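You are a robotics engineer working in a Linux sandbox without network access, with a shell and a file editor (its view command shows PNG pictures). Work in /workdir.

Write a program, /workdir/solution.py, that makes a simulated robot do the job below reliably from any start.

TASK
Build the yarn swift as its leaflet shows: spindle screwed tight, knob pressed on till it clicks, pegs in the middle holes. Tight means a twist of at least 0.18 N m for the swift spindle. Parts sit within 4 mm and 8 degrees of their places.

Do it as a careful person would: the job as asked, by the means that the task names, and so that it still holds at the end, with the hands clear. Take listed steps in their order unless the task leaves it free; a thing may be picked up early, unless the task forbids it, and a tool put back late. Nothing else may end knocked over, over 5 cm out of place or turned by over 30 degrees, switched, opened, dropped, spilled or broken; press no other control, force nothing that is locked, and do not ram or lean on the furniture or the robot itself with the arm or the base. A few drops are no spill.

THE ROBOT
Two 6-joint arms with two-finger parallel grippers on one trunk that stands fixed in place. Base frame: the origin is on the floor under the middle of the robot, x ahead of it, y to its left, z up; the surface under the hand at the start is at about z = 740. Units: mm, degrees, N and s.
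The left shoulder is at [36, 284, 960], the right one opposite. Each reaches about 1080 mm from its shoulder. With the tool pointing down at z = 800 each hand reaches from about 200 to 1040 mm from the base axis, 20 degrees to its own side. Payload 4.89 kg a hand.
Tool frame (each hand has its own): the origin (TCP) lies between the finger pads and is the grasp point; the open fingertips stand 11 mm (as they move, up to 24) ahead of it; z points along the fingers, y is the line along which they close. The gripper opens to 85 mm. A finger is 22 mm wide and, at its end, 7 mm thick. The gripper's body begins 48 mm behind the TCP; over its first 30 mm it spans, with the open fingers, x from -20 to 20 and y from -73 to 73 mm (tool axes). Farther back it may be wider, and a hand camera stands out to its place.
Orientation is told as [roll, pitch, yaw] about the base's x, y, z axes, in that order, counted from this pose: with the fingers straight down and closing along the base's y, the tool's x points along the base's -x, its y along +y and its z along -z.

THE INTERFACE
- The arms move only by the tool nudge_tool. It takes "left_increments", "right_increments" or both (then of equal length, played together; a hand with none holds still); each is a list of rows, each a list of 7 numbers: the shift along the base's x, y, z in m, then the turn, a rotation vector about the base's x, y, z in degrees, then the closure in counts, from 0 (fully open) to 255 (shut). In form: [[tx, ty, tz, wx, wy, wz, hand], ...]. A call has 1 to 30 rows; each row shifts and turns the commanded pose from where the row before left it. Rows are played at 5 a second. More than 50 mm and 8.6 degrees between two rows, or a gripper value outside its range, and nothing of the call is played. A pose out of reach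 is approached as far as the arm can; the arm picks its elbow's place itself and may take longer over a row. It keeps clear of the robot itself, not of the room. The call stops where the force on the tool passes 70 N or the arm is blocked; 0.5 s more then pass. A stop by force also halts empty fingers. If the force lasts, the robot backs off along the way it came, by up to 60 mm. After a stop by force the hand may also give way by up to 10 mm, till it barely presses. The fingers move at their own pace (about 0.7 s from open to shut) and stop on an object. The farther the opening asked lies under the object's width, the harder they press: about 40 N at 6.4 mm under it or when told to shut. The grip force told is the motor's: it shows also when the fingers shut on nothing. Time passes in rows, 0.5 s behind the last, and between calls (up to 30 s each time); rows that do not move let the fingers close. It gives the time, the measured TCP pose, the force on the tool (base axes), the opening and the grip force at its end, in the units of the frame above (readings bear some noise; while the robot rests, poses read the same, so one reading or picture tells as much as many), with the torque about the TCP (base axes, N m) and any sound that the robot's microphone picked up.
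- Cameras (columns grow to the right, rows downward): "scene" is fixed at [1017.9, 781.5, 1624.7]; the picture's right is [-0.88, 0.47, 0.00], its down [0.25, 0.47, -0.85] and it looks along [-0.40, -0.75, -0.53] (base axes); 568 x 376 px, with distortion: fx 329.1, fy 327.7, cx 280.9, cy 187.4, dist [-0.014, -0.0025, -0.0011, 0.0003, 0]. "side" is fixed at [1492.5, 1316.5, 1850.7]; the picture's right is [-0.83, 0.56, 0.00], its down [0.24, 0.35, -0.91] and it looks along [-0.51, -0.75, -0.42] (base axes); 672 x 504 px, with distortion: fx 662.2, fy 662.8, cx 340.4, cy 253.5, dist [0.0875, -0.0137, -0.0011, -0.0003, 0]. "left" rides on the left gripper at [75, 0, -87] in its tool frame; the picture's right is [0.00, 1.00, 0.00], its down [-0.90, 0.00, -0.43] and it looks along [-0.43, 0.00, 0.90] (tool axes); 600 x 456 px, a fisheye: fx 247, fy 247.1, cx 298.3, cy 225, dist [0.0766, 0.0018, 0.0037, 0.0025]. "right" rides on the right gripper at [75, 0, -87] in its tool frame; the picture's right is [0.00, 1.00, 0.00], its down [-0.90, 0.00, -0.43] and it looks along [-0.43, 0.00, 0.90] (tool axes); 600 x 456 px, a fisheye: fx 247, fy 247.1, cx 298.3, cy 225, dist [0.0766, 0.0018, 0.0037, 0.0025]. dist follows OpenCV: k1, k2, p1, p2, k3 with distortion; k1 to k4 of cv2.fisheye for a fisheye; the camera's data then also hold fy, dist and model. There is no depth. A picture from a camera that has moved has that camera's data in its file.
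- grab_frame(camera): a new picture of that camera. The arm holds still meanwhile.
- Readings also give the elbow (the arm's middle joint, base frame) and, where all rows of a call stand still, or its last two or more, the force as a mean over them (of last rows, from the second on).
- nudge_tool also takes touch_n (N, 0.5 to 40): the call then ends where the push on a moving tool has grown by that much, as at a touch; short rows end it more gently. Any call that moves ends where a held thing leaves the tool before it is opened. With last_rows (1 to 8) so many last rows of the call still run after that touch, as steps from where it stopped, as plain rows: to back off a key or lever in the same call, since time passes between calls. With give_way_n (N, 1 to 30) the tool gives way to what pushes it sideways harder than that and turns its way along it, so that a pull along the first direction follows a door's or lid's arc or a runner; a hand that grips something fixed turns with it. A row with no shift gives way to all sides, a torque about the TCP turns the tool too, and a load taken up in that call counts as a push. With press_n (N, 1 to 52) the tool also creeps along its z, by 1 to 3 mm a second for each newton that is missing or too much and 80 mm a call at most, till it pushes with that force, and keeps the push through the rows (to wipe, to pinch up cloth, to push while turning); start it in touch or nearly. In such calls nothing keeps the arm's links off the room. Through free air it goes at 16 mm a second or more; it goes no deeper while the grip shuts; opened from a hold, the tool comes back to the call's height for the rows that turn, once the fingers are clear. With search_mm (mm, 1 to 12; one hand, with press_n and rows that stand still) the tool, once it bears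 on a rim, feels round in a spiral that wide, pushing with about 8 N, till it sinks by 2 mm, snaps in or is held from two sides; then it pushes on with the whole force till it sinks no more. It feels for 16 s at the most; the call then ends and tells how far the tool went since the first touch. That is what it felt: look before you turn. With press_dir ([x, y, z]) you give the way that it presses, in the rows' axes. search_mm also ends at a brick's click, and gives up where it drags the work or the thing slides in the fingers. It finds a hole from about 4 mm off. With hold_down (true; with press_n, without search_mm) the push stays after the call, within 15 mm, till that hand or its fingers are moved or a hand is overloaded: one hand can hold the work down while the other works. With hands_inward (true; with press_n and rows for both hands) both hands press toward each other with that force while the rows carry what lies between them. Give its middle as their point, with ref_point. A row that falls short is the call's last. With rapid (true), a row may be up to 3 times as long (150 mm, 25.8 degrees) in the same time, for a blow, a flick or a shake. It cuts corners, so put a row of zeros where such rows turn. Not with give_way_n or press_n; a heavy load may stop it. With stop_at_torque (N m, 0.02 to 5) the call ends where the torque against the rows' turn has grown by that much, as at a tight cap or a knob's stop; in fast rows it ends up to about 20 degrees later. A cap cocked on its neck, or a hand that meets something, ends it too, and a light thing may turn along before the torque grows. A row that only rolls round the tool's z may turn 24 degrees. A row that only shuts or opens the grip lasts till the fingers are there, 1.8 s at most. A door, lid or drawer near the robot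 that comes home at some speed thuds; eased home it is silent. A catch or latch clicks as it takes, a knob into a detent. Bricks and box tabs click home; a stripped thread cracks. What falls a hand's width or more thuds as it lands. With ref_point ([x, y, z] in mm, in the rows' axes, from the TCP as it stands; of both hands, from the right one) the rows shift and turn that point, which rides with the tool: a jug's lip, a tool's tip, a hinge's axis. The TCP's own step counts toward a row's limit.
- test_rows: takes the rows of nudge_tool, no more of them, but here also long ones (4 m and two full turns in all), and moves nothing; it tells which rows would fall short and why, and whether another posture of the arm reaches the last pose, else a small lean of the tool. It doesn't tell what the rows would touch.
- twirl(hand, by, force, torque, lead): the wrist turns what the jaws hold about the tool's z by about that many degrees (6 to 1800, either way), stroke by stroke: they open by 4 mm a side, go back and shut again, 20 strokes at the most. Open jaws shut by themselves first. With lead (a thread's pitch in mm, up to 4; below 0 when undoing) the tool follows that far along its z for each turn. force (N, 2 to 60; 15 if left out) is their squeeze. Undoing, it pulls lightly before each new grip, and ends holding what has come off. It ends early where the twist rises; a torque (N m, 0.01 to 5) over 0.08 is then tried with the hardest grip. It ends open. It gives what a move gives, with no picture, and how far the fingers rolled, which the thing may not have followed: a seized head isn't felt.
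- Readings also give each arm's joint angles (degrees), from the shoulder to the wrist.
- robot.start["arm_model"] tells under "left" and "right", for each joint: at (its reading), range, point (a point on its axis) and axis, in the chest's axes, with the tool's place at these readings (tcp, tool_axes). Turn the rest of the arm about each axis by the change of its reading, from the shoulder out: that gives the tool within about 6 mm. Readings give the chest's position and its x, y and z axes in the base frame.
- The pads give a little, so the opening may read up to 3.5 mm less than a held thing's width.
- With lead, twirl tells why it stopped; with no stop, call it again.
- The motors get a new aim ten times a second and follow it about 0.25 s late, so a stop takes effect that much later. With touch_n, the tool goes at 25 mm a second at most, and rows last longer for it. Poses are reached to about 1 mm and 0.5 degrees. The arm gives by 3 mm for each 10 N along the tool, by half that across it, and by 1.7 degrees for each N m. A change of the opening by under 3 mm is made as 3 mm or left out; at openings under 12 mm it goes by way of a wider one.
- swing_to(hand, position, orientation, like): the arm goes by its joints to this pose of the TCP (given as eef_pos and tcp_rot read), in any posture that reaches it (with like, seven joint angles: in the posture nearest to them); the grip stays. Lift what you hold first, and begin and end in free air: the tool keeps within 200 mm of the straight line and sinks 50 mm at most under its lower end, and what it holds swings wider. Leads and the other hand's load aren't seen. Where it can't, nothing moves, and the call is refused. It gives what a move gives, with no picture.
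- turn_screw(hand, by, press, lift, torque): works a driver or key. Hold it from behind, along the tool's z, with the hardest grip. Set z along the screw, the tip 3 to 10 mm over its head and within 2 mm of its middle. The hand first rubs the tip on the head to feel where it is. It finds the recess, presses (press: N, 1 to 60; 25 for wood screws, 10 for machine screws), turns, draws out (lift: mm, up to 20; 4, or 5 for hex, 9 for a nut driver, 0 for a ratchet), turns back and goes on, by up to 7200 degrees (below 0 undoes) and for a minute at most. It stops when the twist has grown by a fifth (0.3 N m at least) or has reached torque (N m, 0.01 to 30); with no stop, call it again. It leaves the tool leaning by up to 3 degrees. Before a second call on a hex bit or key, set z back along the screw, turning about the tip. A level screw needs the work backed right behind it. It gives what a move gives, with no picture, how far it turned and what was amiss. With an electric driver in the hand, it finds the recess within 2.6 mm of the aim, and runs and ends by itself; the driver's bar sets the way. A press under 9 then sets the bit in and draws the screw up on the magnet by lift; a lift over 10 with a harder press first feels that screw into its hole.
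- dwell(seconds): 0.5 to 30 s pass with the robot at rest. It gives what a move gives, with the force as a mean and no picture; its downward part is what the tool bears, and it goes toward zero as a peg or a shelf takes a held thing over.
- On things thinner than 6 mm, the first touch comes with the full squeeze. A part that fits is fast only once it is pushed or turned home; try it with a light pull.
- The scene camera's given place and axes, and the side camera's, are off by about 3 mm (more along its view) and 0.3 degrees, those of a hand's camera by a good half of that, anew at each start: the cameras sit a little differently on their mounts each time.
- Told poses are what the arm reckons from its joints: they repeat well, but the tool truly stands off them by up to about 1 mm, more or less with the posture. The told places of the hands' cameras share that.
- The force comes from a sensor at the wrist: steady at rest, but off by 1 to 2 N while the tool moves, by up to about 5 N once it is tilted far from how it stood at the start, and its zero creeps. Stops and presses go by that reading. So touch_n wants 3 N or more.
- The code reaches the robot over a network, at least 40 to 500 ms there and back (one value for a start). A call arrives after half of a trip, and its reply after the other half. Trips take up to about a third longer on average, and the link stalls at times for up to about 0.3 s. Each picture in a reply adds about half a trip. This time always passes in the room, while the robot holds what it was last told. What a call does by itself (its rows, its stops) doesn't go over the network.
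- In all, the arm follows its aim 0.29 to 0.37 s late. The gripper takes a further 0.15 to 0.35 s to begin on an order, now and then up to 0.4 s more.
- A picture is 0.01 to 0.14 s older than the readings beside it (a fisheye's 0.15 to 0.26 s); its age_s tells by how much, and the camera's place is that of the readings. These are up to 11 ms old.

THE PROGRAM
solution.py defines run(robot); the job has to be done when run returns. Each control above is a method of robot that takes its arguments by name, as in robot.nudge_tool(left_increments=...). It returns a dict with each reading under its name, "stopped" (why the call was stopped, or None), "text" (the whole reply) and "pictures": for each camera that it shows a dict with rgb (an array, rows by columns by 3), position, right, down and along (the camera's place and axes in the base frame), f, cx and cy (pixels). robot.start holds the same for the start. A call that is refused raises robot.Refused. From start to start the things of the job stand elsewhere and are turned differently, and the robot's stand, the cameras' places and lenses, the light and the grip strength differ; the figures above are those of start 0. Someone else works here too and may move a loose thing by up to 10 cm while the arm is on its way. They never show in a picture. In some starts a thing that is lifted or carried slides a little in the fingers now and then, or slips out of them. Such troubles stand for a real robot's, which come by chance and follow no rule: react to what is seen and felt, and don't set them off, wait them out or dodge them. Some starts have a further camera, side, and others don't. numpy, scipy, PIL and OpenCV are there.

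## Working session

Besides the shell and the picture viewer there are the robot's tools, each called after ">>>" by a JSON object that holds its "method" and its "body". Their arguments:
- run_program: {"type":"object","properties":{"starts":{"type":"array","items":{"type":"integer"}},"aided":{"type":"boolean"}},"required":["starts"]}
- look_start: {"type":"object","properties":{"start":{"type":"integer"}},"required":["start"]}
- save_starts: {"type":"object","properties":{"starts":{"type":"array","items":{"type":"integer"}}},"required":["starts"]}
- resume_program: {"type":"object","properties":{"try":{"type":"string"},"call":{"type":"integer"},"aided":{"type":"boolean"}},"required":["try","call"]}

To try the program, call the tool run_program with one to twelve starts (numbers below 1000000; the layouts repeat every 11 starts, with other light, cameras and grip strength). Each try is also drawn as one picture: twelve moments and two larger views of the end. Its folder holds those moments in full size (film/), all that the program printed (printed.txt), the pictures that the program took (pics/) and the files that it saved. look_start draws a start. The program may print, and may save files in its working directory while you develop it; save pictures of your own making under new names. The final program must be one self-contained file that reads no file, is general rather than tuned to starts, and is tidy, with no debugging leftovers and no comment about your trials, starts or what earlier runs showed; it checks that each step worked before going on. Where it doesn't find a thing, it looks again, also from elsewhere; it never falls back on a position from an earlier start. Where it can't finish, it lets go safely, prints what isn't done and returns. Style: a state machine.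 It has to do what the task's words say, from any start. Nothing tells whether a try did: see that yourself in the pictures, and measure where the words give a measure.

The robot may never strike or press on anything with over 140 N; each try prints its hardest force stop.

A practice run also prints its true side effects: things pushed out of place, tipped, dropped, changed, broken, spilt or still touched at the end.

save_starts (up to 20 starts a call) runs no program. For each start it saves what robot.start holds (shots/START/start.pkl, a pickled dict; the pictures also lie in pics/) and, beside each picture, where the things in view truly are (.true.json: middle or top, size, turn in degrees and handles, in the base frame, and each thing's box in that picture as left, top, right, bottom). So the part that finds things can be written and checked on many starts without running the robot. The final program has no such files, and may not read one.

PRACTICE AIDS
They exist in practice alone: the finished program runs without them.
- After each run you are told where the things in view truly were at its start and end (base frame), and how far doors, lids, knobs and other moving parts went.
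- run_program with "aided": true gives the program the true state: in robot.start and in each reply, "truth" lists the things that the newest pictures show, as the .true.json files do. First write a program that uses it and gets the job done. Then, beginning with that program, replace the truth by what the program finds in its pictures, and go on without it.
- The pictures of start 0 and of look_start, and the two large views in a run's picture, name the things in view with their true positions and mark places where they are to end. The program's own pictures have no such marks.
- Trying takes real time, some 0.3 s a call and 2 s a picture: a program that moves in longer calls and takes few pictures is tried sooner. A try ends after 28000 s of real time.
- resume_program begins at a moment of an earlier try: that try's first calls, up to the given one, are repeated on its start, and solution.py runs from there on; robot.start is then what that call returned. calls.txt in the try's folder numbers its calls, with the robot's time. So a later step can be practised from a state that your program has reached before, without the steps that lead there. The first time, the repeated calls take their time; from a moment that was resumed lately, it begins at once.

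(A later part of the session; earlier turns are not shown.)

```bash
cd /workdir && wc -l src/*.py && cat src/p1.py src/p2.py
```

```text
  335 src/p1.py
  315 src/p2.py
  245 src/p3.py
  410 src/p4.py
  464 src/p5.py
 1769 total
"""Build the yarn swift in the order of its leaflet.

Lengths are in mm, angles in degrees, forces in N; poses are in the robot's base frame unless said otherwise.
The left hand does the work and its camera does the seeing; the right arm is parked out of the way.
"""
import collections
import itertools
import math

import cv2
import numpy as np
from scipy.spatial import cKDTree
from scipy.spatial.transform import Rotation

TABLE = 740.0
UP = np.array([0.0, 0.0, 1.0])
SHOULDER = np.array([60.0, 420.0, 960.0])  # where the left arm's first two axes meet
REACH = 1050.0  # from the shoulder's axis, with the tool leaning outward


# ---------------------------------------------------------------- geometry

def vec(*values):
    return np.array(values, float)


def norm(v):
    return np.linalg.norm(v, axis=-1)


def unit(v):
    return v / np.maximum(norm(v), 1e-9)[..., None]


def wrap(angle, period=360.0):
    return (angle + period / 2) % period - period / 2


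def turn(rotvec):
    return Rotation.from_rotvec(np.radians(rotvec)).as_matrix()


def turn_of(R):
    return np.degrees(Rotation.from_matrix(R).as_rotvec())


def about_z(angle):
    c, s = math.cos(math.radians(angle)), math.sin(math.radians(angle))
    return np.array([[c, -s, 0], [s, c, 0], [0, 0, 1]])


def heading(v):
    return math.degrees(math.atan2(v[1], v[0]))


def towards(angle):
    return about_z(angle)[:, 0]


def tilt(v):
    """Angle between a unit vector and straight up."""
    return math.degrees(math.acos(np.clip(v[2], -1, 1)))


def stood_up(R):
    """Axes turned the shortest way until their z points up."""
    return turn(unit(np.cross(R[:, 2], UP)) * tilt(R[:, 2])) @ R


class Pose:
    def __init__(self, p=(0, 0, 0), R=np.eye(3)):
        self.p, self.R = np.array(p, float), np.array(R, float)

    def __matmul__(self, other):
        return Pose(self.p + self.R @ other.p, self.R @ other.R)

    def inv(self):
        return Pose(-self.R.T @ self.p, self.R.T)

    def out(self, X):
        return np.asarray(X, float) @ self.R.T + self.p

    def into(self, X):
        return (np.asarray(X, float) - self.p) @ self.R

    def moved(self, shift):
        return Pose(self.p + shift, self.R)

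    def raised(self, height):
        return self.moved(height * UP)

    def below(self, z):
        return self.raised(min(0.0, z - self.p[2]))

    def spun(self, angle, centre=None):
        """This pose turned about the vertical through a point (its own origin if none is given)."""
        centre, R = self.p if centre is None else centre, about_z(angle)
        return Pose(centre + R @ (self.p - centre), R @ self.R)

    @property
    def yaw(self):
        return heading(self.R[:, 0])


def apart(a, b):
    """The distance and the angle between two poses, added up."""
    return norm(a.p - b.p) + norm(turn_of(a.R @ b.R.T))


UPRIGHT, FLIPPED, ON_SIDE = np.eye(3), turn([180, 0, 0]), turn([0, 90, 0])


# ---------------------------------------------------------------- shapes
# Each shape has points on its skin, points in its core, the edges seen from an eye point (places and tangents),
# a distance function and a test for which points it hides from an eye point. All are in the shape's own frame.

def ring(x, y, z, radius, count):
    a = (np.arange(count) + 0.5) * 2 * np.pi / count
    c, s = np.cos(a), np.sin(a)
    return np.c_[x + radius * c, y + radius * s, np.full(count, z)], np.c_[-s, c, np.zeros(count)]


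def line(a, b, step, trim=1.5):
    a, b = vec(*a), vec(*b)
    length = norm(b - a)
    count = max(1, int((length - 2 * trim) / step))
    t = (trim + (np.arange(count) + 0.5) * (length - 2 * trim) / count) / length
    return a + t[:, None] * (b - a), np.tile((b - a) / length, (count, 1))


def join(pairs):
    return tuple(np.concatenate(column) for column in zip(*pairs))


def lattice(lo, hi, step):
    axes = [np.linspace(a, b, math.ceil((b - a) / step) + 1) for a, b in zip(lo, hi)]
    return np.stack(np.meshgrid(*axes, indexing='ij'), -1).reshape(-1, 3)


def box_distance(excess):
    return norm(np.maximum(excess, 0)) + np.minimum(excess.max(-1), 0)


class Boxes:
    def __init__(self, boxes):
        self.boxes = [(np.minimum(a, b), np.maximum(a, b)) for a, b in np.array(boxes, float)]
        self.corners = np.array([c for box in self.boxes for c in itertools.product(*zip(*box))])
        self.radius = norm(self.corners).max()

    def distance(self, X):
        return np.min([box_distance(np.maximum(lo - X, X - hi)) for lo, hi in self.boxes], 0)

    def hides(self, X, eye, grow):
        sight = np.where(np.abs(eye - X) < 1e-9, 1e-9, eye - X)
        hidden = np.zeros(len(X), bool)
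        for lo, hi in self.boxes:
            a, b = (lo - grow - X) / sight, (hi + grow - X) / sight
            hidden |= np.maximum(np.minimum(a, b).max(1), 0) < np.minimum(np.maximum(a, b).min(1), 1)
        return hidden


class Bar(Boxes):
    """A bar along x with holes along z and, if asked, a notch in its upper half."""

    def __init__(self, length, width, height, notch=0.0, holes=(), bore=0.0):
        l, w, h, n = length / 2, width / 2, height / 2, notch / 2
        self.half = vec(l, w, h)
        super().__init__([((-l, -w, -h), (-n, w, h)), ((n, -w, -h), (l, w, h)), ((-l, -w, -h), (l, w, 0))]
                         if notch else [(-self.half, self.half)])
        top = [(l - 1, h), (n, h), (n, 0), (-n, 0), (-n, h), (1 - l, h)] if notch else [(l, h), (-l, h)]
        side = [(-l, -h), (l, -h)] + top
        pieces = []
        for (x0, z0), (x1, z1) in zip(side, side[1:] + side[:1]):
            pieces += [line((x0, y, z0), (x1, y, z1), 5) for y in (-w, w)] + [line((x0, -w, z0), (x0, w, z0), w / 8)]
        pieces += [ring(x, 0, z, bore, 16) for x in holes for z in (-h, 0 if abs(x) < n else h)]
        self.creases = join(pieces)
        points = np.concatenate([lattice(lo, hi, 9) for lo, hi in self.boxes])
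        self.skin = points[self.distance(points) > -0.1]
        self.core = lattice((6 - l, 6 - w, 0), (l - 6, w - 6, 0), w * 0.6)

    def edges(self, eye):
        return self.creases


class Leaflet(Boxes):
    """A card that leans back from the front edge of its foot; its origin is the middle of that edge."""
    STANCE = turn([-28, 0, 0])

    def __init__(self, width, height, depth):
        w = width / 2
        super().__init__([((-w, 0, 0), (w, 1, height))])
        rim = [(-w, 0, 0), (w, 0, 0), (w, 0, height), (-w, 0, height)]
        self.creases = join([line(a, b, 8) for a, b in zip(rim, rim[1:] + rim[:1])])
        foot = lattice((-w, -4, 1), (w, depth - 4, 1), 12) @ self.STANCE
        self.skin = np.r_[lattice((-w, 0, 0), (w, 0, height), 12), foot]
        self.core = lattice((10 - w, 0, 10), (w - 10, 0, height - 10), 20)

    def edges(self, eye):
        return self.creases


class Turned:
    """A part turned about z, given by its (radius, z) profile from the bottom up and the bore at its ends."""

    def __init__(self, profile, bore=0.0):
        self.profile = np.array(profile, float)
        self.radius = norm(self.profile).max()
        self.normals = unit(np.diff(self.profile, axis=0))[:, ::-1] * (1, -1)
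        self.spans = [(a[1], b[1], a[0], b[0]) for a, b in zip(self.profile, self.profile[1:]) if b[1] > a[1]]
        self.mouths = [ring(0, 0, z, bore, 24) for z in self.profile[[0, -1], 1] if bore]
        levels = [(z, r0 + (r1 - r0) * (z - z0) / (z1 - z0)) for z0, z1, r0, r1 in self.spans
                  for z in np.linspace(z0, z1, math.ceil((z1 - z0) / 6) + 1)]
        self.skin = np.concatenate([ring(0, 0, z, r, 4 + int(r))[0] for z, r in levels])
        self.core = np.concatenate([ring(0, 0, 0.93 * z, 0.6 * r + 0.5 * bore, int(r * r / 12) + 1)[0] for z, r in levels])

    def distance(self, X):
        rho, z = norm(X[:, :2]), X[:, 2]
        return np.min([box_distance(np.c_[rho - max(r0, r1), np.maximum(z0 - z, z - z1)])
                       for z0, z1, r0, r1 in self.spans], 0)

    def edges(self, eye):
        pieces = list(self.mouths)
        for (r, z), n0, n1 in zip(self.profile[1:], self.normals, self.normals[1:]):
            if n0[0] * n1[1] - n0[1] * n1[0] > 0:
                X, T = ring(0, 0, z, r, max(16, int(3.2 * r)))
                sight = np.c_[X[:, :2] @ eye[:2] / r - r, np.full(len(X), eye[2] - z)]
                keep = ((sight @ n0) * (sight @ n1) < 0) | ((sight @ n0 > 0) & (n0 @ n1 < 0.3))
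                pieces.append((X[keep], T[keep]))
        for (r0, z0), (r1, z1), n in zip(self.profile, self.profile[1:], self.normals):
            if n[0] < 0.1 or math.hypot(r1 - r0, z1 - z0) < 3.5:
                continue
            graze = (r0 - n[1] / n[0] * (eye[2] - z0)) / max(norm(eye[:2]), 1e-6)
            for side in (-1, 1) if abs(graze) < 1 else ():
                way = towards(heading(eye) + side * math.degrees(math.acos(graze)))
                pieces.append(line(r0 * way + z0 * UP, r1 * way + z1 * UP, 2, 0.7))
        return join(pieces)

    def hides(self, X, eye, grow):
        sight = eye - X
        rise = np.where(np.abs(sight[:, 2]) < 1e-9, 1e-9, sight[:, 2])
        nearest = -(X[:, :2] * sight[:, :2]).sum(1) / np.maximum((sight[:, :2] ** 2).sum(1), 1e-9)
        hidden = np.zeros(len(X), bool)
        for z0, z1, r0, r1 in self.spans:
            a, b = (z0 - grow - X[:, 2]) / rise, (z1 + grow - X[:, 2]) / rise
            t0, t1 = np.maximum(np.minimum(a, b), 0), np.minimum(np.maximum(a, b), 1)
            rho = norm(X[:, :2] + np.clip(nearest, t0, t1)[:, None] * sight[:, :2])
            hidden |= (t0 < t1) & (rho < (min(r0, r1) if grow < 0 else max(r0, r1)) + grow)
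        return hidden


class Group:
    """Several things taken as one rigid shape."""

    def __init__(self, things, origin):
        self.members = [(t.shape, origin.inv() @ t.pose) for t in things]
        self.radius = max(norm(pose.p) + shape.radius for shape, pose in self.members)
        self.core = np.concatenate([pose.out(shape.core) for shape, pose in self.members])

    def edges(self, eye):
        seen = [(shape.edges(pose.into(eye)), pose) for shape, pose in self.members]
        return join([(pose.out(X), T @ pose.R.T) for (X, T), pose in seen])

    def hides(self, X, eye, grow):
        return np.any([shape.hides(pose.into(X), pose.into(eye), grow) for shape, pose in self.members], 0)


# ---------------------------------------------------------------- the things of the job

class Kind:
    """A kind of thing: its shape, its colours, the attitudes it rests in (the usual one first) and how it is held.

    width: between the jaws; hold: where along its axis it is held; depth: how far the fingertips reach past that.
    """

    def __init__(self, name, shape, colours, rests, width=0.0, hold=0.0, depth=0.0):
        self.name, self.shape, self.colours, self.rests = name, shape, colours, rests
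        self.width, self.hold, self.depth = width, hold, depth
        self.round = isinstance(shape, Turned)


class Thing:
    def __init__(self, kind, pose, shape=None):
        self.kind, self.pose, self.shape = kind, pose, shape or kind.shape

    @property
    def skin(self):
        return self.pose.out(self.shape.skin)

    @property
    def as_usual(self):
        """1 if the thing has its usual side up, -1 if it has that side down."""
        return self.pose.R[2] @ self.kind.rests[0][2]

    def distance(self, X):
        return self.shape.distance(self.pose.into(X))


FOOT = Bar(240, 32, 20, 33.6, [0], 4.3)
ARM = Bar(280, 28, 16, 29.2, [-120, -90, -60, 0, 60, 90, 120], 5.2)
LOWER_FOOT = Kind('lower foot', FOOT, ['dark wood'], [UPRIGHT], 32, 0, 7)
UPPER_FOOT = Kind('upper foot', FOOT, ['dark wood'], [FLIPPED], 32, 0, 7)
LOWER_ARM = Kind('lower arm', ARM, ['light wood'], [UPRIGHT], 28, 0, 5.5)
UPPER_ARM = Kind('upper arm', ARM, ['light wood'], [FLIPPED], 28, 0, 5.5)
SPINDLE = Kind('spindle', Turned([(0, -23.5), (3.4, -23.5), (3.85, -22), (3.85, -7.9), (14.6, -7.9), (14.6, 7.9),
                                  (4.9, 7.9), (4.9, 33.4), (3.85, 33.4), (3.85, 42.7), (0, 42.7)]),
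               ['brass', 'grey'], [ON_SIDE, ON_SIDE.T], 29.3, 0, 6)
WASHER = Kind('washer', Turned([(0, -4), (16, -4), (16, 4), (0, 4)], 5.6), ['grey'], [UPRIGHT, ON_SIDE], 32, 0, 2.2)
KNOB = Kind('knob', Turned([(0, -10), (13, -10), (13, 3), (11.75, 7), (8, 9), (0, 10)]),
            ['red'], [UPRIGHT, FLIPPED, ON_SIDE, ON_SIDE.T], 25.6, -3, 4)
PEG = Kind('peg', Turned([(0, -15), (5, -15), (5, 0), (9, 0), (9, 4), (6, 4), (6, 58), (4, 60), (0, 60)]),
           ['light wood'], [ON_SIDE, ON_SIDE.T, UPRIGHT], 12, 46, 12)
ROLLER = Kind('roller', Turned([(0, -22.5), (14.7, -22.5), (14.7, -17.5), (11.4, -16.3), (11.4, 16.3), (14.7, 17.5),
                                (14.7, 22.5), (0, 22.5)], 7), ['blue'], [UPRIGHT, ON_SIDE], 29.6, 20, 15)
BLOCK = Kind('peg block', Bar(230, 44, 26), ['light wood', 'dark wood'], [UPRIGHT])
LEAFLET = Kind('leaflet', Leaflet(420, 300, 193), ['grey'], [Leaflet.STANCE, about_z(180) @ Leaflet.STANCE])
SWIFT = Kind('swift', None, ['dark wood', 'light wood', 'brass', 'grey', 'red', 'blue'], [UPRIGHT])
BLOCK_HOLES = [Pose([x, 0, 13]) for x in (-92, -45, 0, 45, 92)]
HOLE_FLOOR = TABLE + 11  # where the tip of a peg is while it stands in the block

STEPS = [LOWER_FOOT, UPPER_FOOT, SPINDLE, WASHER, LOWER_ARM, UPPER_ARM, KNOB] + [PEG] * 4 + [ROLLER] * 4
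SPINNING = (LOWER_ARM, UPPER_ARM, PEG, ROLLER)

# Where a part goes: on which parts, over which points of them, at what height, and how far it slides into place.
Seat = collections.namedtuple('Seat', 'hosts points z lead')
SEATS = {
    UPPER_FOOT: Seat([LOWER_FOOT], [(0, 0, 0)], TABLE + 10, 20),
    SPINDLE: Seat([UPPER_FOOT], [(0, 0, 0)], TABLE + 34, 10),
    WASHER: Seat([SPINDLE], [(0, 0, 38)], TABLE + 40, 35),
    LOWER_ARM: Seat([SPINDLE], [(0, 0, 38)], TABLE + 52, 27),
    UPPER_ARM: Seat([LOWER_ARM], [(0, 0, 0)], TABLE + 52, 19),
    KNOB: Seat([SPINDLE], [(0, 0, 38)], TABLE + 73.3, 8),
    PEG: Seat([LOWER_ARM, UPPER_ARM], [(-90, 0, 0), (90, 0, 0)], TABLE + 60, 15),
    ROLLER: Seat([PEG], [(0, 0, 56)], TABLE + 86.5, 57),
}
SCREWED_HOME = TABLE + 28


# ---------------------------------------------------------------- seeing

# Middle and spread of each colour as (log red/green, log blue/green, log green), counted from the table's colour.
COLOURS = {
    'table': ((0, 0, -0.1), (0.045, 0.06, 0.5)),
    'blue': ((-0.17, 0.57, -0.7), (0.12, 0.18, 0.6)),
    'red': ((1.05, 0.14, -0.8), (0.25, 0.1, 0.6)),
    'grey': ((0.14, 0.15, 0.1), (0.06, 0.08, 0.5)),
    'brass': ((0.38, -0.62, -0.4), (0.09, 0.16, 0.45)),
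    'light wood': ((0.4, -0.27, -0.15), (0.06, 0.08, 0.35)),
    'dark wood': ((0.44, -0.08, -0.6), (0.08, 0.08, 0.32)),
    'black': ((0.23, 0.05, -1.55), (0.1, 0.1, 0.28)),
}
TABLE_HUE = vec(-0.12, -0.34)
OPPONENT = np.array([[0.3, 1.3, 0], [0.5, -1.3, -0.9], [0.2, 0, 0.9]], np.float32)


def sample(image, uv):
< truncated lines 363-394 >
...np.uint8)
        for X in blinds:
            cv2.fillConvexPoly(usable, cv2.convexHull(np.rint(self.project(X)).astype(np.int32)), 0)
        self.usable = cv2.erode(usable, np.ones((5, 5))) > 0
        self.usable[:3] = self.usable[-3:] = self.usable[:, :3] = self.usable[:, -3:] = False

    def project(self, X):
        d = self.camera.into(X)
        off_axis = np.maximum(norm(d[..., :2]), 1e-9)
        angle = np.arctan2(off_axis, d[..., 2])
        return self.centre + self.focal * d[..., :2] * (angle * np.polyval(self.bend, angle ** 2) / off_axis)[..., None]

    def pixels(self, X, others=()):
        """Where points lie in the picture, and which of them are in plain sight."""
        uv = self.project(X)
        height, width = self.usable.shape
        seen = self.usable[np.clip(uv[:, 1], 0, height - 1).astype(int), np.clip(uv[:, 0], 0, width - 1).astype(int)]
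        for other in others:
            sight, offset = unit(X - self.camera.p), other.pose.p - self.camera.p
            behind = seen & (offset @ offset - (sight @ offset) ** 2 < (other.shape.radius + 2) ** 2)
            if behind.any():
                seen[behind] = ~other.shape.hides(other.pose.into(X[behind]), other.pose.into(self.camera.p), 1.0)
        return uv, seen

    def share(self, colours, uv):
        height, width = self.usable.shape
        at = np.clip(uv[:, 1] + 0.5, 0, height - 1).astype(int), np.clip(uv[:, 0] + 0.5, 0, width - 1).astype(int)
        return sum(self.shares[colour][at] for colour in colours)

    def edges(self, thing, others, reach):
        """Match a thing's predicted edges with the nearest ones in the picture, up to `reach` pixels away.

        Gives the edge points, the pixels by which each moves across its edge for a mm along x, y and z,
        the pixels to the edge found, and that edge's strength.
        """
        eye = thing.pose.into(self.camera.p)
        X, T = thing.shape.edges(eye)
        front = ~thing.shape.hides(X, eye, -0.15)
        X, T = thing.pose.out(X[front]), T[front] @ thing.pose.R.T
        uv, seen = self.pixels(X, others)
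        X, T, uv = X[seen], T[seen], uv[seen]
        if not len(X):
            return X, X, np.zeros(0), np.zeros(0)
        along = unit(self.project(X + 0.1 * T) - uv)
        across = along[:, ::-1] * (-1, 1)
        gain = np.stack([((self.project(X + 0.05 * e) - uv) * across).sum(1) / 0.05 for e in np.eye(3)], 1)
        steps = np.arange(-math.ceil(reach) - 1.5, math.ceil(reach) + 1.6, 0.5)
        grid = uv[:, None] + steps[:, None] * across[:, None]
        profile = sum(sample(self.contrast, grid + k * along[:, None]) for k in (-1, 0, 1)) / 3
        slope = norm(profile[:, 2:] - profile[:, :-2])
        strength = (slope / ((profile[:, 2:, 0] + profile[:, :-2, 0]) / 2 + 25))[:, 1:-1]
        a, b, c = slope[:, :-2], slope[:, 1:-1], slope[:, 2:]
        offset = np.clip(steps[2:-2] + 0.25 * (a - c) / np.minimum(a - 2 * b + c, -1e-6), -50, 50)
        merit = (b >= a) * (b > c) * np.minimum(strength, 0.3) * np.exp(-0.5 * (offset / (0.6 * reach + 0.3)) ** 2)
        best = np.arange(len(X)), merit.argmax(1)
        found = merit[best] > 0
        return X, gain, found * offset[best], found * np.clip((strength[best] - 0.025) / 0.1, 0, 1)


WIDE, COARSE, FINE = (12, 9, 7, 5, 3, 2, 1.5, 1.5), (7, 5, 3, 2, 1.5, 1.5), (3, 2, 1.5, 1.5)


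def spread(shift, turning, axes=np.eye(3)):
    """The weight matrix of a guess that may be off by so many mm along, and degrees about, the given axes."""
    both = np.kron(np.eye(2), axes)
    return both @ np.diag(np.r_[shift, turning] ** -2.0) @ both.T


def fit(views, guesses, others=(), reaches=COARSE, mount=None):
    """Move things, given as (thing, spread), until their edges match the views.

    With a spread for the mount, the camera's place on the hand is fitted as well.
    """
    things, size = [thing for thing, _ in guesses], 6 * len(guesses) + 6
    prior = np.zeros((size, size))
    for i, weights in enumerate([w for _, w in guesses] + [np.eye(6) * 1e10 if mount is None else mount]):
        prior[6 * i:6 * i + 6, 6 * i:6 * i + 6] = weights
    moved = np.zeros(size)
    for reach in reaches:
        matches = []
        for view, (i, thing) in itertools.product(views, enumerate(things)):
            X, gain, offset, strength = view.edges(thing, [t for t in (*things, *others) if t is not thing], reach)
            J = np.zeros((len(X), size))
            J[:, 6 * i:6 * i + 6] = np.c_[gain, np.radians(np.cross(X - thing.pose.p, gain))]
            J[:, -6:] = -np.c_[gain @ view.camera.R, np.radians(np.cross(X - view.camera.p, gain)) @ view.camera.R]
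            matches.append((J, offset, strength))
        J, offset, strength = join(matches)
        step = np.zeros(size)
        for scale in (reach / 2, reach / 3, reach / 4):
            weighted = J.T * strength / (4 * scale ** 2 + 4 * (offset - J @ step) ** 2)
            step = np.linalg.solve(weighted @ J + prior, weighted @ offset - prior @ moved)
        moved += step
        for thing, change in zip(things, step.reshape(-1, 6)):
            thing.pose = Pose(thing.pose.p + change[:3], turn(change[3:]) @ thing.pose.R)
        for view in views if mount is not None else ():
            view.camera = view.camera @ Pose(step[-6:-3], turn(step[-3:]))


class Evidence:
    """How well the views bear out that a thing is where it is thought to be.

    shown: how much of it is in sight, counted in whole views; colour, bare: the parts of that which show its
    colours and the table's; edges: the part of its edges that is found, along the direction where that is least;
    votes: edge points found less edge points missed.
    """

    def __init__(self, views, thing, others=()):
        others = [t for t in others if t is not thing]
        core = thing.pose.out(thing.shape.core)
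        colour, bare = join([(view.share(thing.kind.colours, uv[seen]), view.share(['table'], uv[seen]))
                             for view in views for uv, seen in [view.pixels(core, others)]])
        _, gain, offset, strength = join([view.edges(thing, others, 2) for view in views])
        found, way = (np.abs(offset) < 1.1) & (strength > 0.15), unit(gain[:, :2])
        self.shown = len(colour) / len(core)
        self.colour, self.bare = colour.sum() / max(len(colour), 1), bare.sum() / max(len(bare), 1)
        self.edges = np.linalg.eigvals(np.linalg.solve(way.T @ way + np.eye(2), way[found].T @ way[found])).real.min()
        self.votes = 2 * found.sum() - len(found)
        sharp = self.votes > len(found) / 4
        coloured = self.colour > 0.2 or (sharp and self.edges > 0.6)  # glare can wash the colour out
        self.good = coloured and self.bare < 0.2 and self.edges > (0.25 if sharp else 0.4)


class Map:
    """The table seen from above, put together from several views."""
    CELL, CORNER, SIZE = 2.0, vec(200, -660), (510, 560)
    XY = CORNER + CELL * np.moveaxis(np.indices(SIZE), 0, -1)

    def __init__(self, views, area=None, screens=()):
        self.views, self.screens, self.sights = views, list(screens), {}
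        self.area = np.ones(self.SIZE, bool) if area is None else area
        self.near = cv2.dilate(self.area.astype(np.uint8), np.ones((31, 31))) > 0

    @classmethod
    def cells(cls, X):
        cells = np.rint((X[..., :2] - cls.CORNER) / cls.CELL).astype(int)
        return np.clip(cells[..., 0], 0, cls.SIZE[0] - 1), np.clip(cells[..., 1], 0, cls.SIZE[1] - 1)

    @classmethod
    def spacing(cls, *point_sets):
        """Each cell's distance from the nearest of some points."""
        empty = np.ones(cls.SIZE, np.uint8)
        for X in point_sets:
            empty[cls.cells(X)] = 0
        return np.minimum(cls.CELL * cv2.distanceTransform(empty, cv2.DIST_L2, cv2.DIST_MASK_PRECISE), 1000)

    def shares(self, colours, z):
        """For each view, the share of some colours in each cell at a height, and whether it shows that cell."""
        z = round(z / 4) * 4
        if z not in self.sights:
            X = np.c_[self.XY[self.near], np.full(self.near.sum(), z)]
            self.sights[z] = [(uv.astype(np.float32), seen) for view in self.views
                              for uv, seen in [view.pixels(X, self.screens)]]
        shares, shown = (np.zeros((len(self.views), *self.SIZE), np.float32) for _ in range(2))
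        shares[:, self.near] = [view.share(colours, uv) * seen for view, (uv, seen) in zip(self.views, self.sights[z])]
        shown[:, self.near] = [seen for _, seen in self.sights[z]]
        return shares, shown

    def layer(self, colours, z):
        shares, shown = self.shares(colours, z)
        return shares.sum(0) / np.maximum(shown.sum(0), 1)

    def table_top(self):
        """The cells that lie on the table: the convex hull of the largest patch of its colour."""
        bare = (self.layer(['table'], TABLE) > 0.45).astype(np.uint8)
        count, labels, stats, _ = cv2.connectedComponentsWithStats(cv2.morphologyEx(bare, cv2.MORPH_OPEN, np.ones((7, 7))))
        top = np.zeros(self.SIZE, np.uint8)
        if count > 1:
            patch = cv2.findNonZero((labels == 1 + stats[1:, cv2.CC_STAT_AREA].argmax()).astype(np.uint8))
            cv2.fillConvexPoly(top, cv2.convexHull(patch), 1)
        return top > 0

    def covered(self):
        """1 in the cells that some view shows but none shows bare."""
        shares, shown = self.shares(['table'], TABLE)
        return ((shown.max(0) > 0) & (shares.max(0) < 0.2)).astype(np.uint8)

    def clutter(self, height):
        """Points that stand for whatever covers the table besides the screens, taken to be of some height."""
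        cells = cv2.morphologyEx(self.covered() * self.area, cv2.MORPH_OPEN, np.ones((7, 7)))[::4, ::4] > 0
        X = np.c_[self.XY[::4, ::4][cells], np.full(cells.sum(), TABLE)]
        for thing in self.screens if len(X) else ():
            X = X[cKDTree(thing.skin[:, :2]).query(X[:, :2])[0] > 12]
        return np.concatenate([X + z * UP for z in range(15, height, 40)])

    def candidates(self, kind, rest, level, known, count):
        """The likeliest poses of a thing that rests in some attitude at some level, by its colour and footprint."""
        skin = kind.shape.skin @ rest.T
        low = skin[skin[:, 2] < skin[:, 2].min() + (10 if kind is LEAFLET else 100)]
        middle = (low.max(0) + low.min(0)) / 2
        origin = vec(-middle[0], -middle[1], level - skin[:, 2].min())
        z = origin[2] + middle[2]
        layer = self.covered().astype(np.float32) if kind is LEAFLET else self.layer(kind.colours, z)
        half = int((norm(low - middle).max() + 14) / self.CELL)
        best, best_yaw = np.full(self.SIZE, -1, np.float32), np.zeros(self.SIZE)
        for yaw in [0] if kind.round and abs(rest[2, 2]) > 0.9 else np.arange(0, 180, 12 if kind.round else 3):
            cells = np.rint(((low - middle) @ about_z(yaw).T)[:, :2] / self.CELL).astype(np.int32) + half
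            inside = np.zeros((2 * half + 1,) * 2, np.uint8)
            if kind.round:
                inside[cells[:, 0], cells[:, 1]] = 1
                inside = cv2.morphologyEx(inside, cv2.MORPH_CLOSE, np.ones((7, 7)))
            else:
                cv2.fillConvexPoly(inside, cv2.convexHull(cells[:, ::-1].copy()), 1)
            around = cv2.dilate(inside, np.ones((11, 11))) - cv2.dilate(inside, np.ones((3, 3)))
            score = cv2.filter2D(layer, -1, (inside / inside.sum() - around / around.sum()).astype(np.float32))
            best_yaw[score > best] = yaw
            best = np.maximum(best, score)
        best *= self.area & (norm(self.XY - SHOULDER[:2]) < REACH + kind.shape.radius)
        peaks = (best == cv2.dilate(best, np.ones((15, 15)))) & (best > 0.2)
        X, yaws, scores = np.c_[self.XY[peaks], np.full(peaks.sum(), z)], best_yaw[peaks], best[peaks]
        free = np.all([thing.distance(X) > 2 for thing in known] + [scores > 0], 0)
        order = [i for i in np.argsort(-scores) if free[i]][:count]
        return [Pose([*X[i, :2], 0], about_z(yaws[i])) @ Pose(origin, rest) for i in order]


def resting(thing, slack=5.0):
    """How a thing at rest may differ from its guessed pose: on the table it stays level unless it can rock."""
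    axis = thing.pose.R[:, 2]
    if thing.kind.round and 20 < tilt(axis) < 160:
        return spread((slack, slack, 2), (0.01, 8, 2 * slack), about_z(heading(axis)))
    if not thing.kind.round and abs(thing.pose.R[2, 0]) > 0.035:
        return spread((slack, slack, 4), (4, 4, slack))
    if thing.kind is LEAFLET or thing.pose.p[2] < TABLE + 28:
        return spread((slack, slack, 0.3), (0.01, 0.01, 0.01 if thing.kind.round else slack))
    return spread((slack, slack, 1), (1, 1, 0.01 if thing.kind.round else slack))


def overlap(a, b):
    if {a.kind, b.kind} == {PEG, BLOCK} or norm(a.pose.p - b.pose.p) > a.shape.radius + b.shape.radius:
        return False
    return min(a.distance(b.pose.out(b.shape.core)).min(), b.distance(a.pose.out(a.shape.core)).min()) < -1


def pick_out(views, guesses, wanted, known):
    """Fit guessed things to the views and keep the best borne out, as many of each kind as are wanted."""
    ranked, found, wanted = [], [], list(wanted)
    for thing in guesses:
        if not any(overlap(thing, other) for other in known):
            weight = 1 if abs(thing.pose.R[2, 2] - thing.kind.rests[0][2, 2]) < 0.005 else 0.6 if thing.kind.round else 0.85
            fit(views, [(thing, resting(thing))], known, WIDE if thing.kind is LEAFLET else COARSE)
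            evidence = Evidence(views, thing, known)
            if evidence.good and evidence.colour > 0.45 and evidence.shown > 0.5 and evidence.votes > 0:
                ranked.append((evidence.votes * weight, thing))
    for _, thing in sorted(ranked, key=lambda pair: -pair[0]):
        if thing.kind in wanted and not any(overlap(thing, other) for other in known + found):
            wanted.remove(thing.kind)
            found.append(thing)
    return found


def tumbles(bar):
    """The ways in which a bar may lie after a fall: on any face, and level or propped up by something."""
    for roll, pitch in itertools.product((0, 90, 180, 270), (0, 7, -7, 15, -15)):
        tumbled = Thing(bar.kind, bar.pose @ Pose(R=turn([0, pitch, 0]) @ turn([roll, 0, 0])))
        tumbled.pose = tumbled.pose.raised(bar.skin[:, 2].min() - tumbled.skin[:, 2].min())
        yield tumbled


def search(plan, wanted, known, level=TABLE, upset=False):
    """Find things of the wanted kinds that rest at some level. Bars lie as usual unless they may have been upset."""
    guesses = [Thing(kind, pose) for kind in dict.fromkeys(wanted) for rest in kind.rests
               for pose in plan.candidates(kind, rest, level, known, wanted.count(kind) + (4 if upset and kind.round else 2))]
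    if upset:
        guesses = [thing for guess in guesses for thing in ([guess] if guess.kind.round else tumbles(guess))]
    return pick_out(plan.views, guesses, wanted, known)
```

```bash
cd /workdir && cat src/p3.py
```

```text
# ---------------------------------------------------------------- the arm

DOWN = np.diag([-1.0, 1.0, -1.0])
BEAM = vec(120, 960)  # x and z of the front edge of the beam that carries the arms
CAMERA = vec(75, 0, -87)  # in the tool's frame
OPEN = 85.3


class Setback(Exception):
    """A step did not work. The job may go on after a new look."""


def tool(yaw, lean=(0, 0)):
    """The tool's axes: pointing down, turned by a yaw, then leaning its tip so many degrees along x and y."""
    return turn([lean[1], -lean[0], 0]) @ about_z(yaw) @ DOWN


def yaw_and_lean(R):
    lean = unit(R[:2, 2]) * tilt(-R[:, 2])
    return heading((turn([-lean[1], lean[0], 0]) @ R @ DOWN)[:, 0]), lean


def outward(p):
    return unit((p - SHOULDER) * (1, 1, 0))


def fingertip(gap):
    """How far the fingertips stand ahead of the TCP."""
    return float(np.interp(gap, [18.5, 28.3, 38.4, 52.5, 68.5, OPEN], [24.5, 23.9, 23, 21, 17, 11.1]))


def pads(gap, tip):
    return Boxes([((-11, side * gap / 2, tip - 40), (11, side * (gap / 2 + 7.5), tip)) for side in (-1, 1)])


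def gripper_body(gap, tip):
    knuckles = [((-20, side * gap / 2, tip - 62), (20, side * (gap / 2 + 31), tip - 34)) for side in (-1, 1)]
    return Boxes(knuckles + [((-20, -68, -95), (20, 68, -50)), ((-40, -44, -145), (40, 44, -66)),
                             ((38, -25, -125), (98, 25, -74))])


def blinds(gap):
    """Clouds of points on the pads, the fingers' links and the palm, which hide things from the hand's camera."""
    near, tip = gap / 2, fingertip(gap)
    pad, palm = lattice((-11, near, tip - 40), (11, near + 7.5, tip), 12), lattice((-40, 0, -100), (40, 40, -64), 12)
    links = np.r_[lattice((-20, near, tip - 62), (20, near + 28, tip - 38), 12), lattice((-20, 20, -100), (20, 70, -66), 12)]
    return [X * (1, side, 1) for X in (pad, palm, links) for side in (-1, 1)]


class Posture:
    """The left arm at a tool pose: its reach to spare, its first and last joint angles, and its outer links."""

    def __init__(self, pose):
        x, z = pose.R[:, 0], pose.R[:, 2]
        wrist = pose.p - 242 * z - SHOULDER
        self.swing = -heading(wrist) - math.degrees(math.asin(min(1, 134 / norm(wrist[:2]))))
        ahead, aside = towards(-self.swing), towards(90 - self.swing)
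        link = unit(np.cross(z, aside))
        self.roll = heading([-link @ x, np.cross(link, x) @ z])
        out, up = (wrist - 100 * link) @ ahead, (wrist - 100 * link)[2]
        span = math.hypot(out, up)
        rise = math.atan2(up, out) + math.acos(np.clip((span ** 2 + 425 ** 2 - 392 ** 2) / (850 * span), -1, 1))
        elbow = SHOULDER + 425 * (math.cos(rise) * ahead + math.sin(rise) * UP)
        wrist, knee = SHOULDER + wrist, SHOULDER + wrist - 100 * link
        from_beam = norm(np.maximum(np.array([wrist, knee])[:, ::2] - BEAM, 0)).min()
        self.spare = 817 - span if abs(self.roll) < 168 and abs(z @ aside) < 0.87 and from_beam > 85 else -100
        self.links = [(pose.p - 160 * z, wrist - 15 * z, 46), (wrist, knee - 15 * link, 46),
                      (knee, knee + 140 * aside, 46), (knee + 127 * aside, elbow, 52)]


def path(start, goal, step=45.0, turning=8.0):
    """Poses from one pose to another; the tool turns the way round that its last joint allows."""
    (yaw0, lean0), (yaw1, lean1) = yaw_and_lean(start.R), yaw_and_lean(goal.R)
    a, b = Posture(start), Posture(goal)
    rough = (b.roll - b.swing) - (a.roll - a.swing)
    yaw = rough + wrap(yaw1 - yaw0 - rough)
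    count = max(1, math.ceil(norm(goal.p - start.p) / step), math.ceil((abs(yaw) + norm(lean1 - lean0)) / turning))
    return [Pose(start.p + t * (goal.p - start.p), tool(yaw0 + t * yaw, lean0 + t * (lean1 - lean0)))
            for t in np.arange(1, count + 1) / count]


def corners(stops):
    """The stops of a way, less the first and those that it passes straight through."""
    kept = stops[:1]
    for stop, after in zip(stops[1:], stops[2:]):
        if apart(kept[-1], stop) + apart(stop, after) > apart(kept[-1], after) + 0.5 or apart(stop, after) > 150:
            kept.append(stop)
    return kept[1:] + stops[-1:]


class Hand:
    def __init__(self, robot, name):
        self.robot, self.name, self.reply = robot, name, robot.start
        self.aim, self.closure, self.mount, self.sounds = self.pose, 0.0, Pose(), []

    def read(self, key):
        return self.reply[f'{self.name}_{key}']

    @property
    def pose(self):
        return Pose(self.read('eef_pos'), Rotation.from_euler('xyz', self.read('tcp_rot'), degrees=True).as_matrix() @ DOWN)

    @property
    def gap(self):
        return self.read('finger_gap')

    def play(self, poses, **options):
        """Send the tool through poses. Gives the reason if it was stopped on the way."""
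        for first in range(0, len(poses), 30):
            chunk = poses[first:first + 30]
            rows = [[*map(float, np.r_[(b.p - a.p) / 1000, turn_of(b.R @ a.R.T)]), self.closure]
                    for a, b in zip([self.aim] + chunk, chunk)]
            try:
                self.reply = self.robot.nudge_tool(**{f'{self.name}_increments': rows}, **options)
            except self.robot.Refused as refusal:
                raise Setback(f'a move was refused: {refusal}') from refusal
            self.sounds += [text for text in self.reply['text'].splitlines() if text.startswith('heard')]
            stopped, self.aim = self.reply['stopped'], chunk[-1]
            if stopped or 'press_n' in options or norm(self.pose.p - self.aim.p) > 1.8:
                self.aim = self.pose
            if stopped:
                return stopped
        return None

    def go(self, *stops, step=45.0):
        """Move through free air, pausing at each corner."""
        poses = []
        for start, goal in zip((self.aim, *stops), stops):
            poses += poses[-1:] + path(start, goal, step)
        stopped = self.play(poses)
        if not stopped and norm(self.pose.p - stops[-1].p) > 4:
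            stopped = self.play(path(self.aim, stops[-1], step))
        if stopped or norm(self.pose.p - stops[-1].p) > 4:
            raise Setback(f'the hand did not get there: {stopped or "out of reach"}')

    def settle(self, goal):
        """Go to a pose nearby and trim away what the arm leaves undone."""
        self.go(goal, step=20)
        for _ in range(3):
            shift, turning = goal.p - self.pose.p, turn_of(goal.R @ self.pose.R.T)
            if np.abs(shift).max() < 0.55 and np.abs(turning).max() < 0.35:
                break
            shift, turning = shift - np.clip(shift, -0.2, 0.2), turning - np.clip(turning, -0.15, 0.15)
            self.aim = Pose(goal.p - shift, turn(-turning) @ goal.R)
            self.go(goal)

    def feel_down(self, z, touch=5, step=4):
        """Lower the TCP to a height, or until it touches something."""
        return self.play(path(self.aim, self.aim.raised(z - self.aim.p[2]), step), touch_n=touch)

    def press(self, force, poses=(), **options):
        return self.play(list(poses) or [self.aim] * 3, press_n=force, press_dir=[0, 0, -1], **options)

    def open_to(self, gap):
        self.closure = float(np.clip(255 * (1 - gap / OPEN), 0, 255))
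        self.play([self.aim] * 2)

    def holds(self, width):
        return self.closure == 255 and abs(self.gap - width) < 3.6

    def look(self):
        self.play([self.aim])
        picture = self.robot.grab_frame(camera=self.name)['pictures'][self.name]
        return View(picture, self.mount, [self.pose.out(X) for X in blinds(self.gap)])


class Space:
    """Tells how much room the arm has among things."""
    PLENTY = 14.0

    def __init__(self, things, clutter):
        self.points = np.concatenate([thing.skin for thing in things] + [clutter])
        self.margins = np.concatenate([np.full(len(thing.shape.skin), 6.0 * (thing.kind is LEAFLET)) for thing in things]
                                      + [np.full(len(clutter), 6.0)])

    def clearance(self, shape, pose):
        near = norm(self.points - pose.p) < shape.radius + 30
        return (shape.distance(pose.into(self.points[near])) - self.margins[near]).min(initial=30)

    def room(self, pose, width, spare=0.0):
        """Clearance beyond what is needed, with the jaws opened by `spare` more than `width`; below 0 it won't do."""
        posture = Posture(pose)
        fingers, body = (shape(width + spare, fingertip(width)) for shape in (pads, gripper_body))
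        if posture.spare < 4 or pose.out(fingers.corners)[:, 2].min() < TABLE + 1 \
                or pose.out(body.corners)[:, 2].min() < TABLE + 5:
            return -1.0
        room = min(self.clearance(fingers, pose) - 1, self.clearance(body, pose) - 3, self.PLENTY)
        for a, b, radius in posture.links if room > 0 else ():
            high = self.points[:, 2] > min(a[2], b[2]) - radius - 35
            X = self.points[high] - a
            along = np.clip(X @ (b - a) / norm(b - a) ** 2, 0, 1)
            room = min(room, (norm(X - along[:, None] * (b - a)) - self.margins[high]).min(initial=999) - radius - 8,
                       min(a[2], b[2]) - radius - TABLE - 10)
        return room

    def access(self, pose, width, spare, rise):
        """The least room on the way straight down to a pose."""
        room = self.PLENTY
        for height in (0, rise / 2, rise):
            room = min(room, self.room(pose.raised(height), width, spare)) if room > 0 else room
        return room

    def route(self, start, goal, gap, load=None, floor=0.0):
        """Stops that lead up from the start, across at the lowest clear height, and down to the goal.

        The load is a thing in the tool's frame. It is carried low for as long as nothing is in its way.
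        """
        def climb(pose, z):
            top = over = pose.raised(max(0, z - pose.p[2]))
            for _ in range(40):
                top = top.raised(-8) if Posture(top).spare < 4 and top.p[2] > pose.p[2] + 8 else top
                over = over.moved(-10 * outward(over.p)) if Posture(over).spare < 12 else over
                if Posture(top).spare >= 4 and Posture(over).spare >= 12:
                    break
            return [top] if top is over else [top, over]

        def clear(pose, margin):
            if load is not None:
                carried = pose @ load.pose
                if min(self.clearance(load.shape, carried), carried.out(load.shape.skin)[:, 2].min() - TABLE) < margin + 6:
                    return False
            return self.room(pose, gap) > margin

        def stairs(stops, margin):
            level, steps = start.p[2] + 20, []
            for a, b in zip(stops, stops[1:]):
                poses = [a] + path(a, b, 18)
                for pair in zip(poses, poses[1:]):
                    while level < pair[0].p[2] and not all(clear(pose.below(level), margin) for pose in pair):
                        steps += [pair[0].below(level), pair[0].below(level + 25)]
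                        level += 25
                steps.append(b.below(level))
            return [stops[0].below(start.p[2] + 20)] + steps

        lowest = max(floor, min(start.p[2], goal.p[2]))
        for margin, z in itertools.product((10, 2), np.arange(lowest, max(1130, lowest + 1), 15)):
            up, down = climb(start, z), climb(goal, z)[::-1]
            if clear(up[-1], margin) and clear(down[0], margin):
                for via in ([], [Pose(up[-1].p, down[0].R)], [Pose(down[0].p, up[-1].R)]):
                    stops = up + via + down
                    if all(clear(pose, margin) for a, b in zip(stops, stops[1:]) for pose in path(a, b, 18)):
                        return corners([start] + (stops if load is None else stairs(stops, margin)) + [goal])
        raise Setback('there is no clear way for the hand')
```

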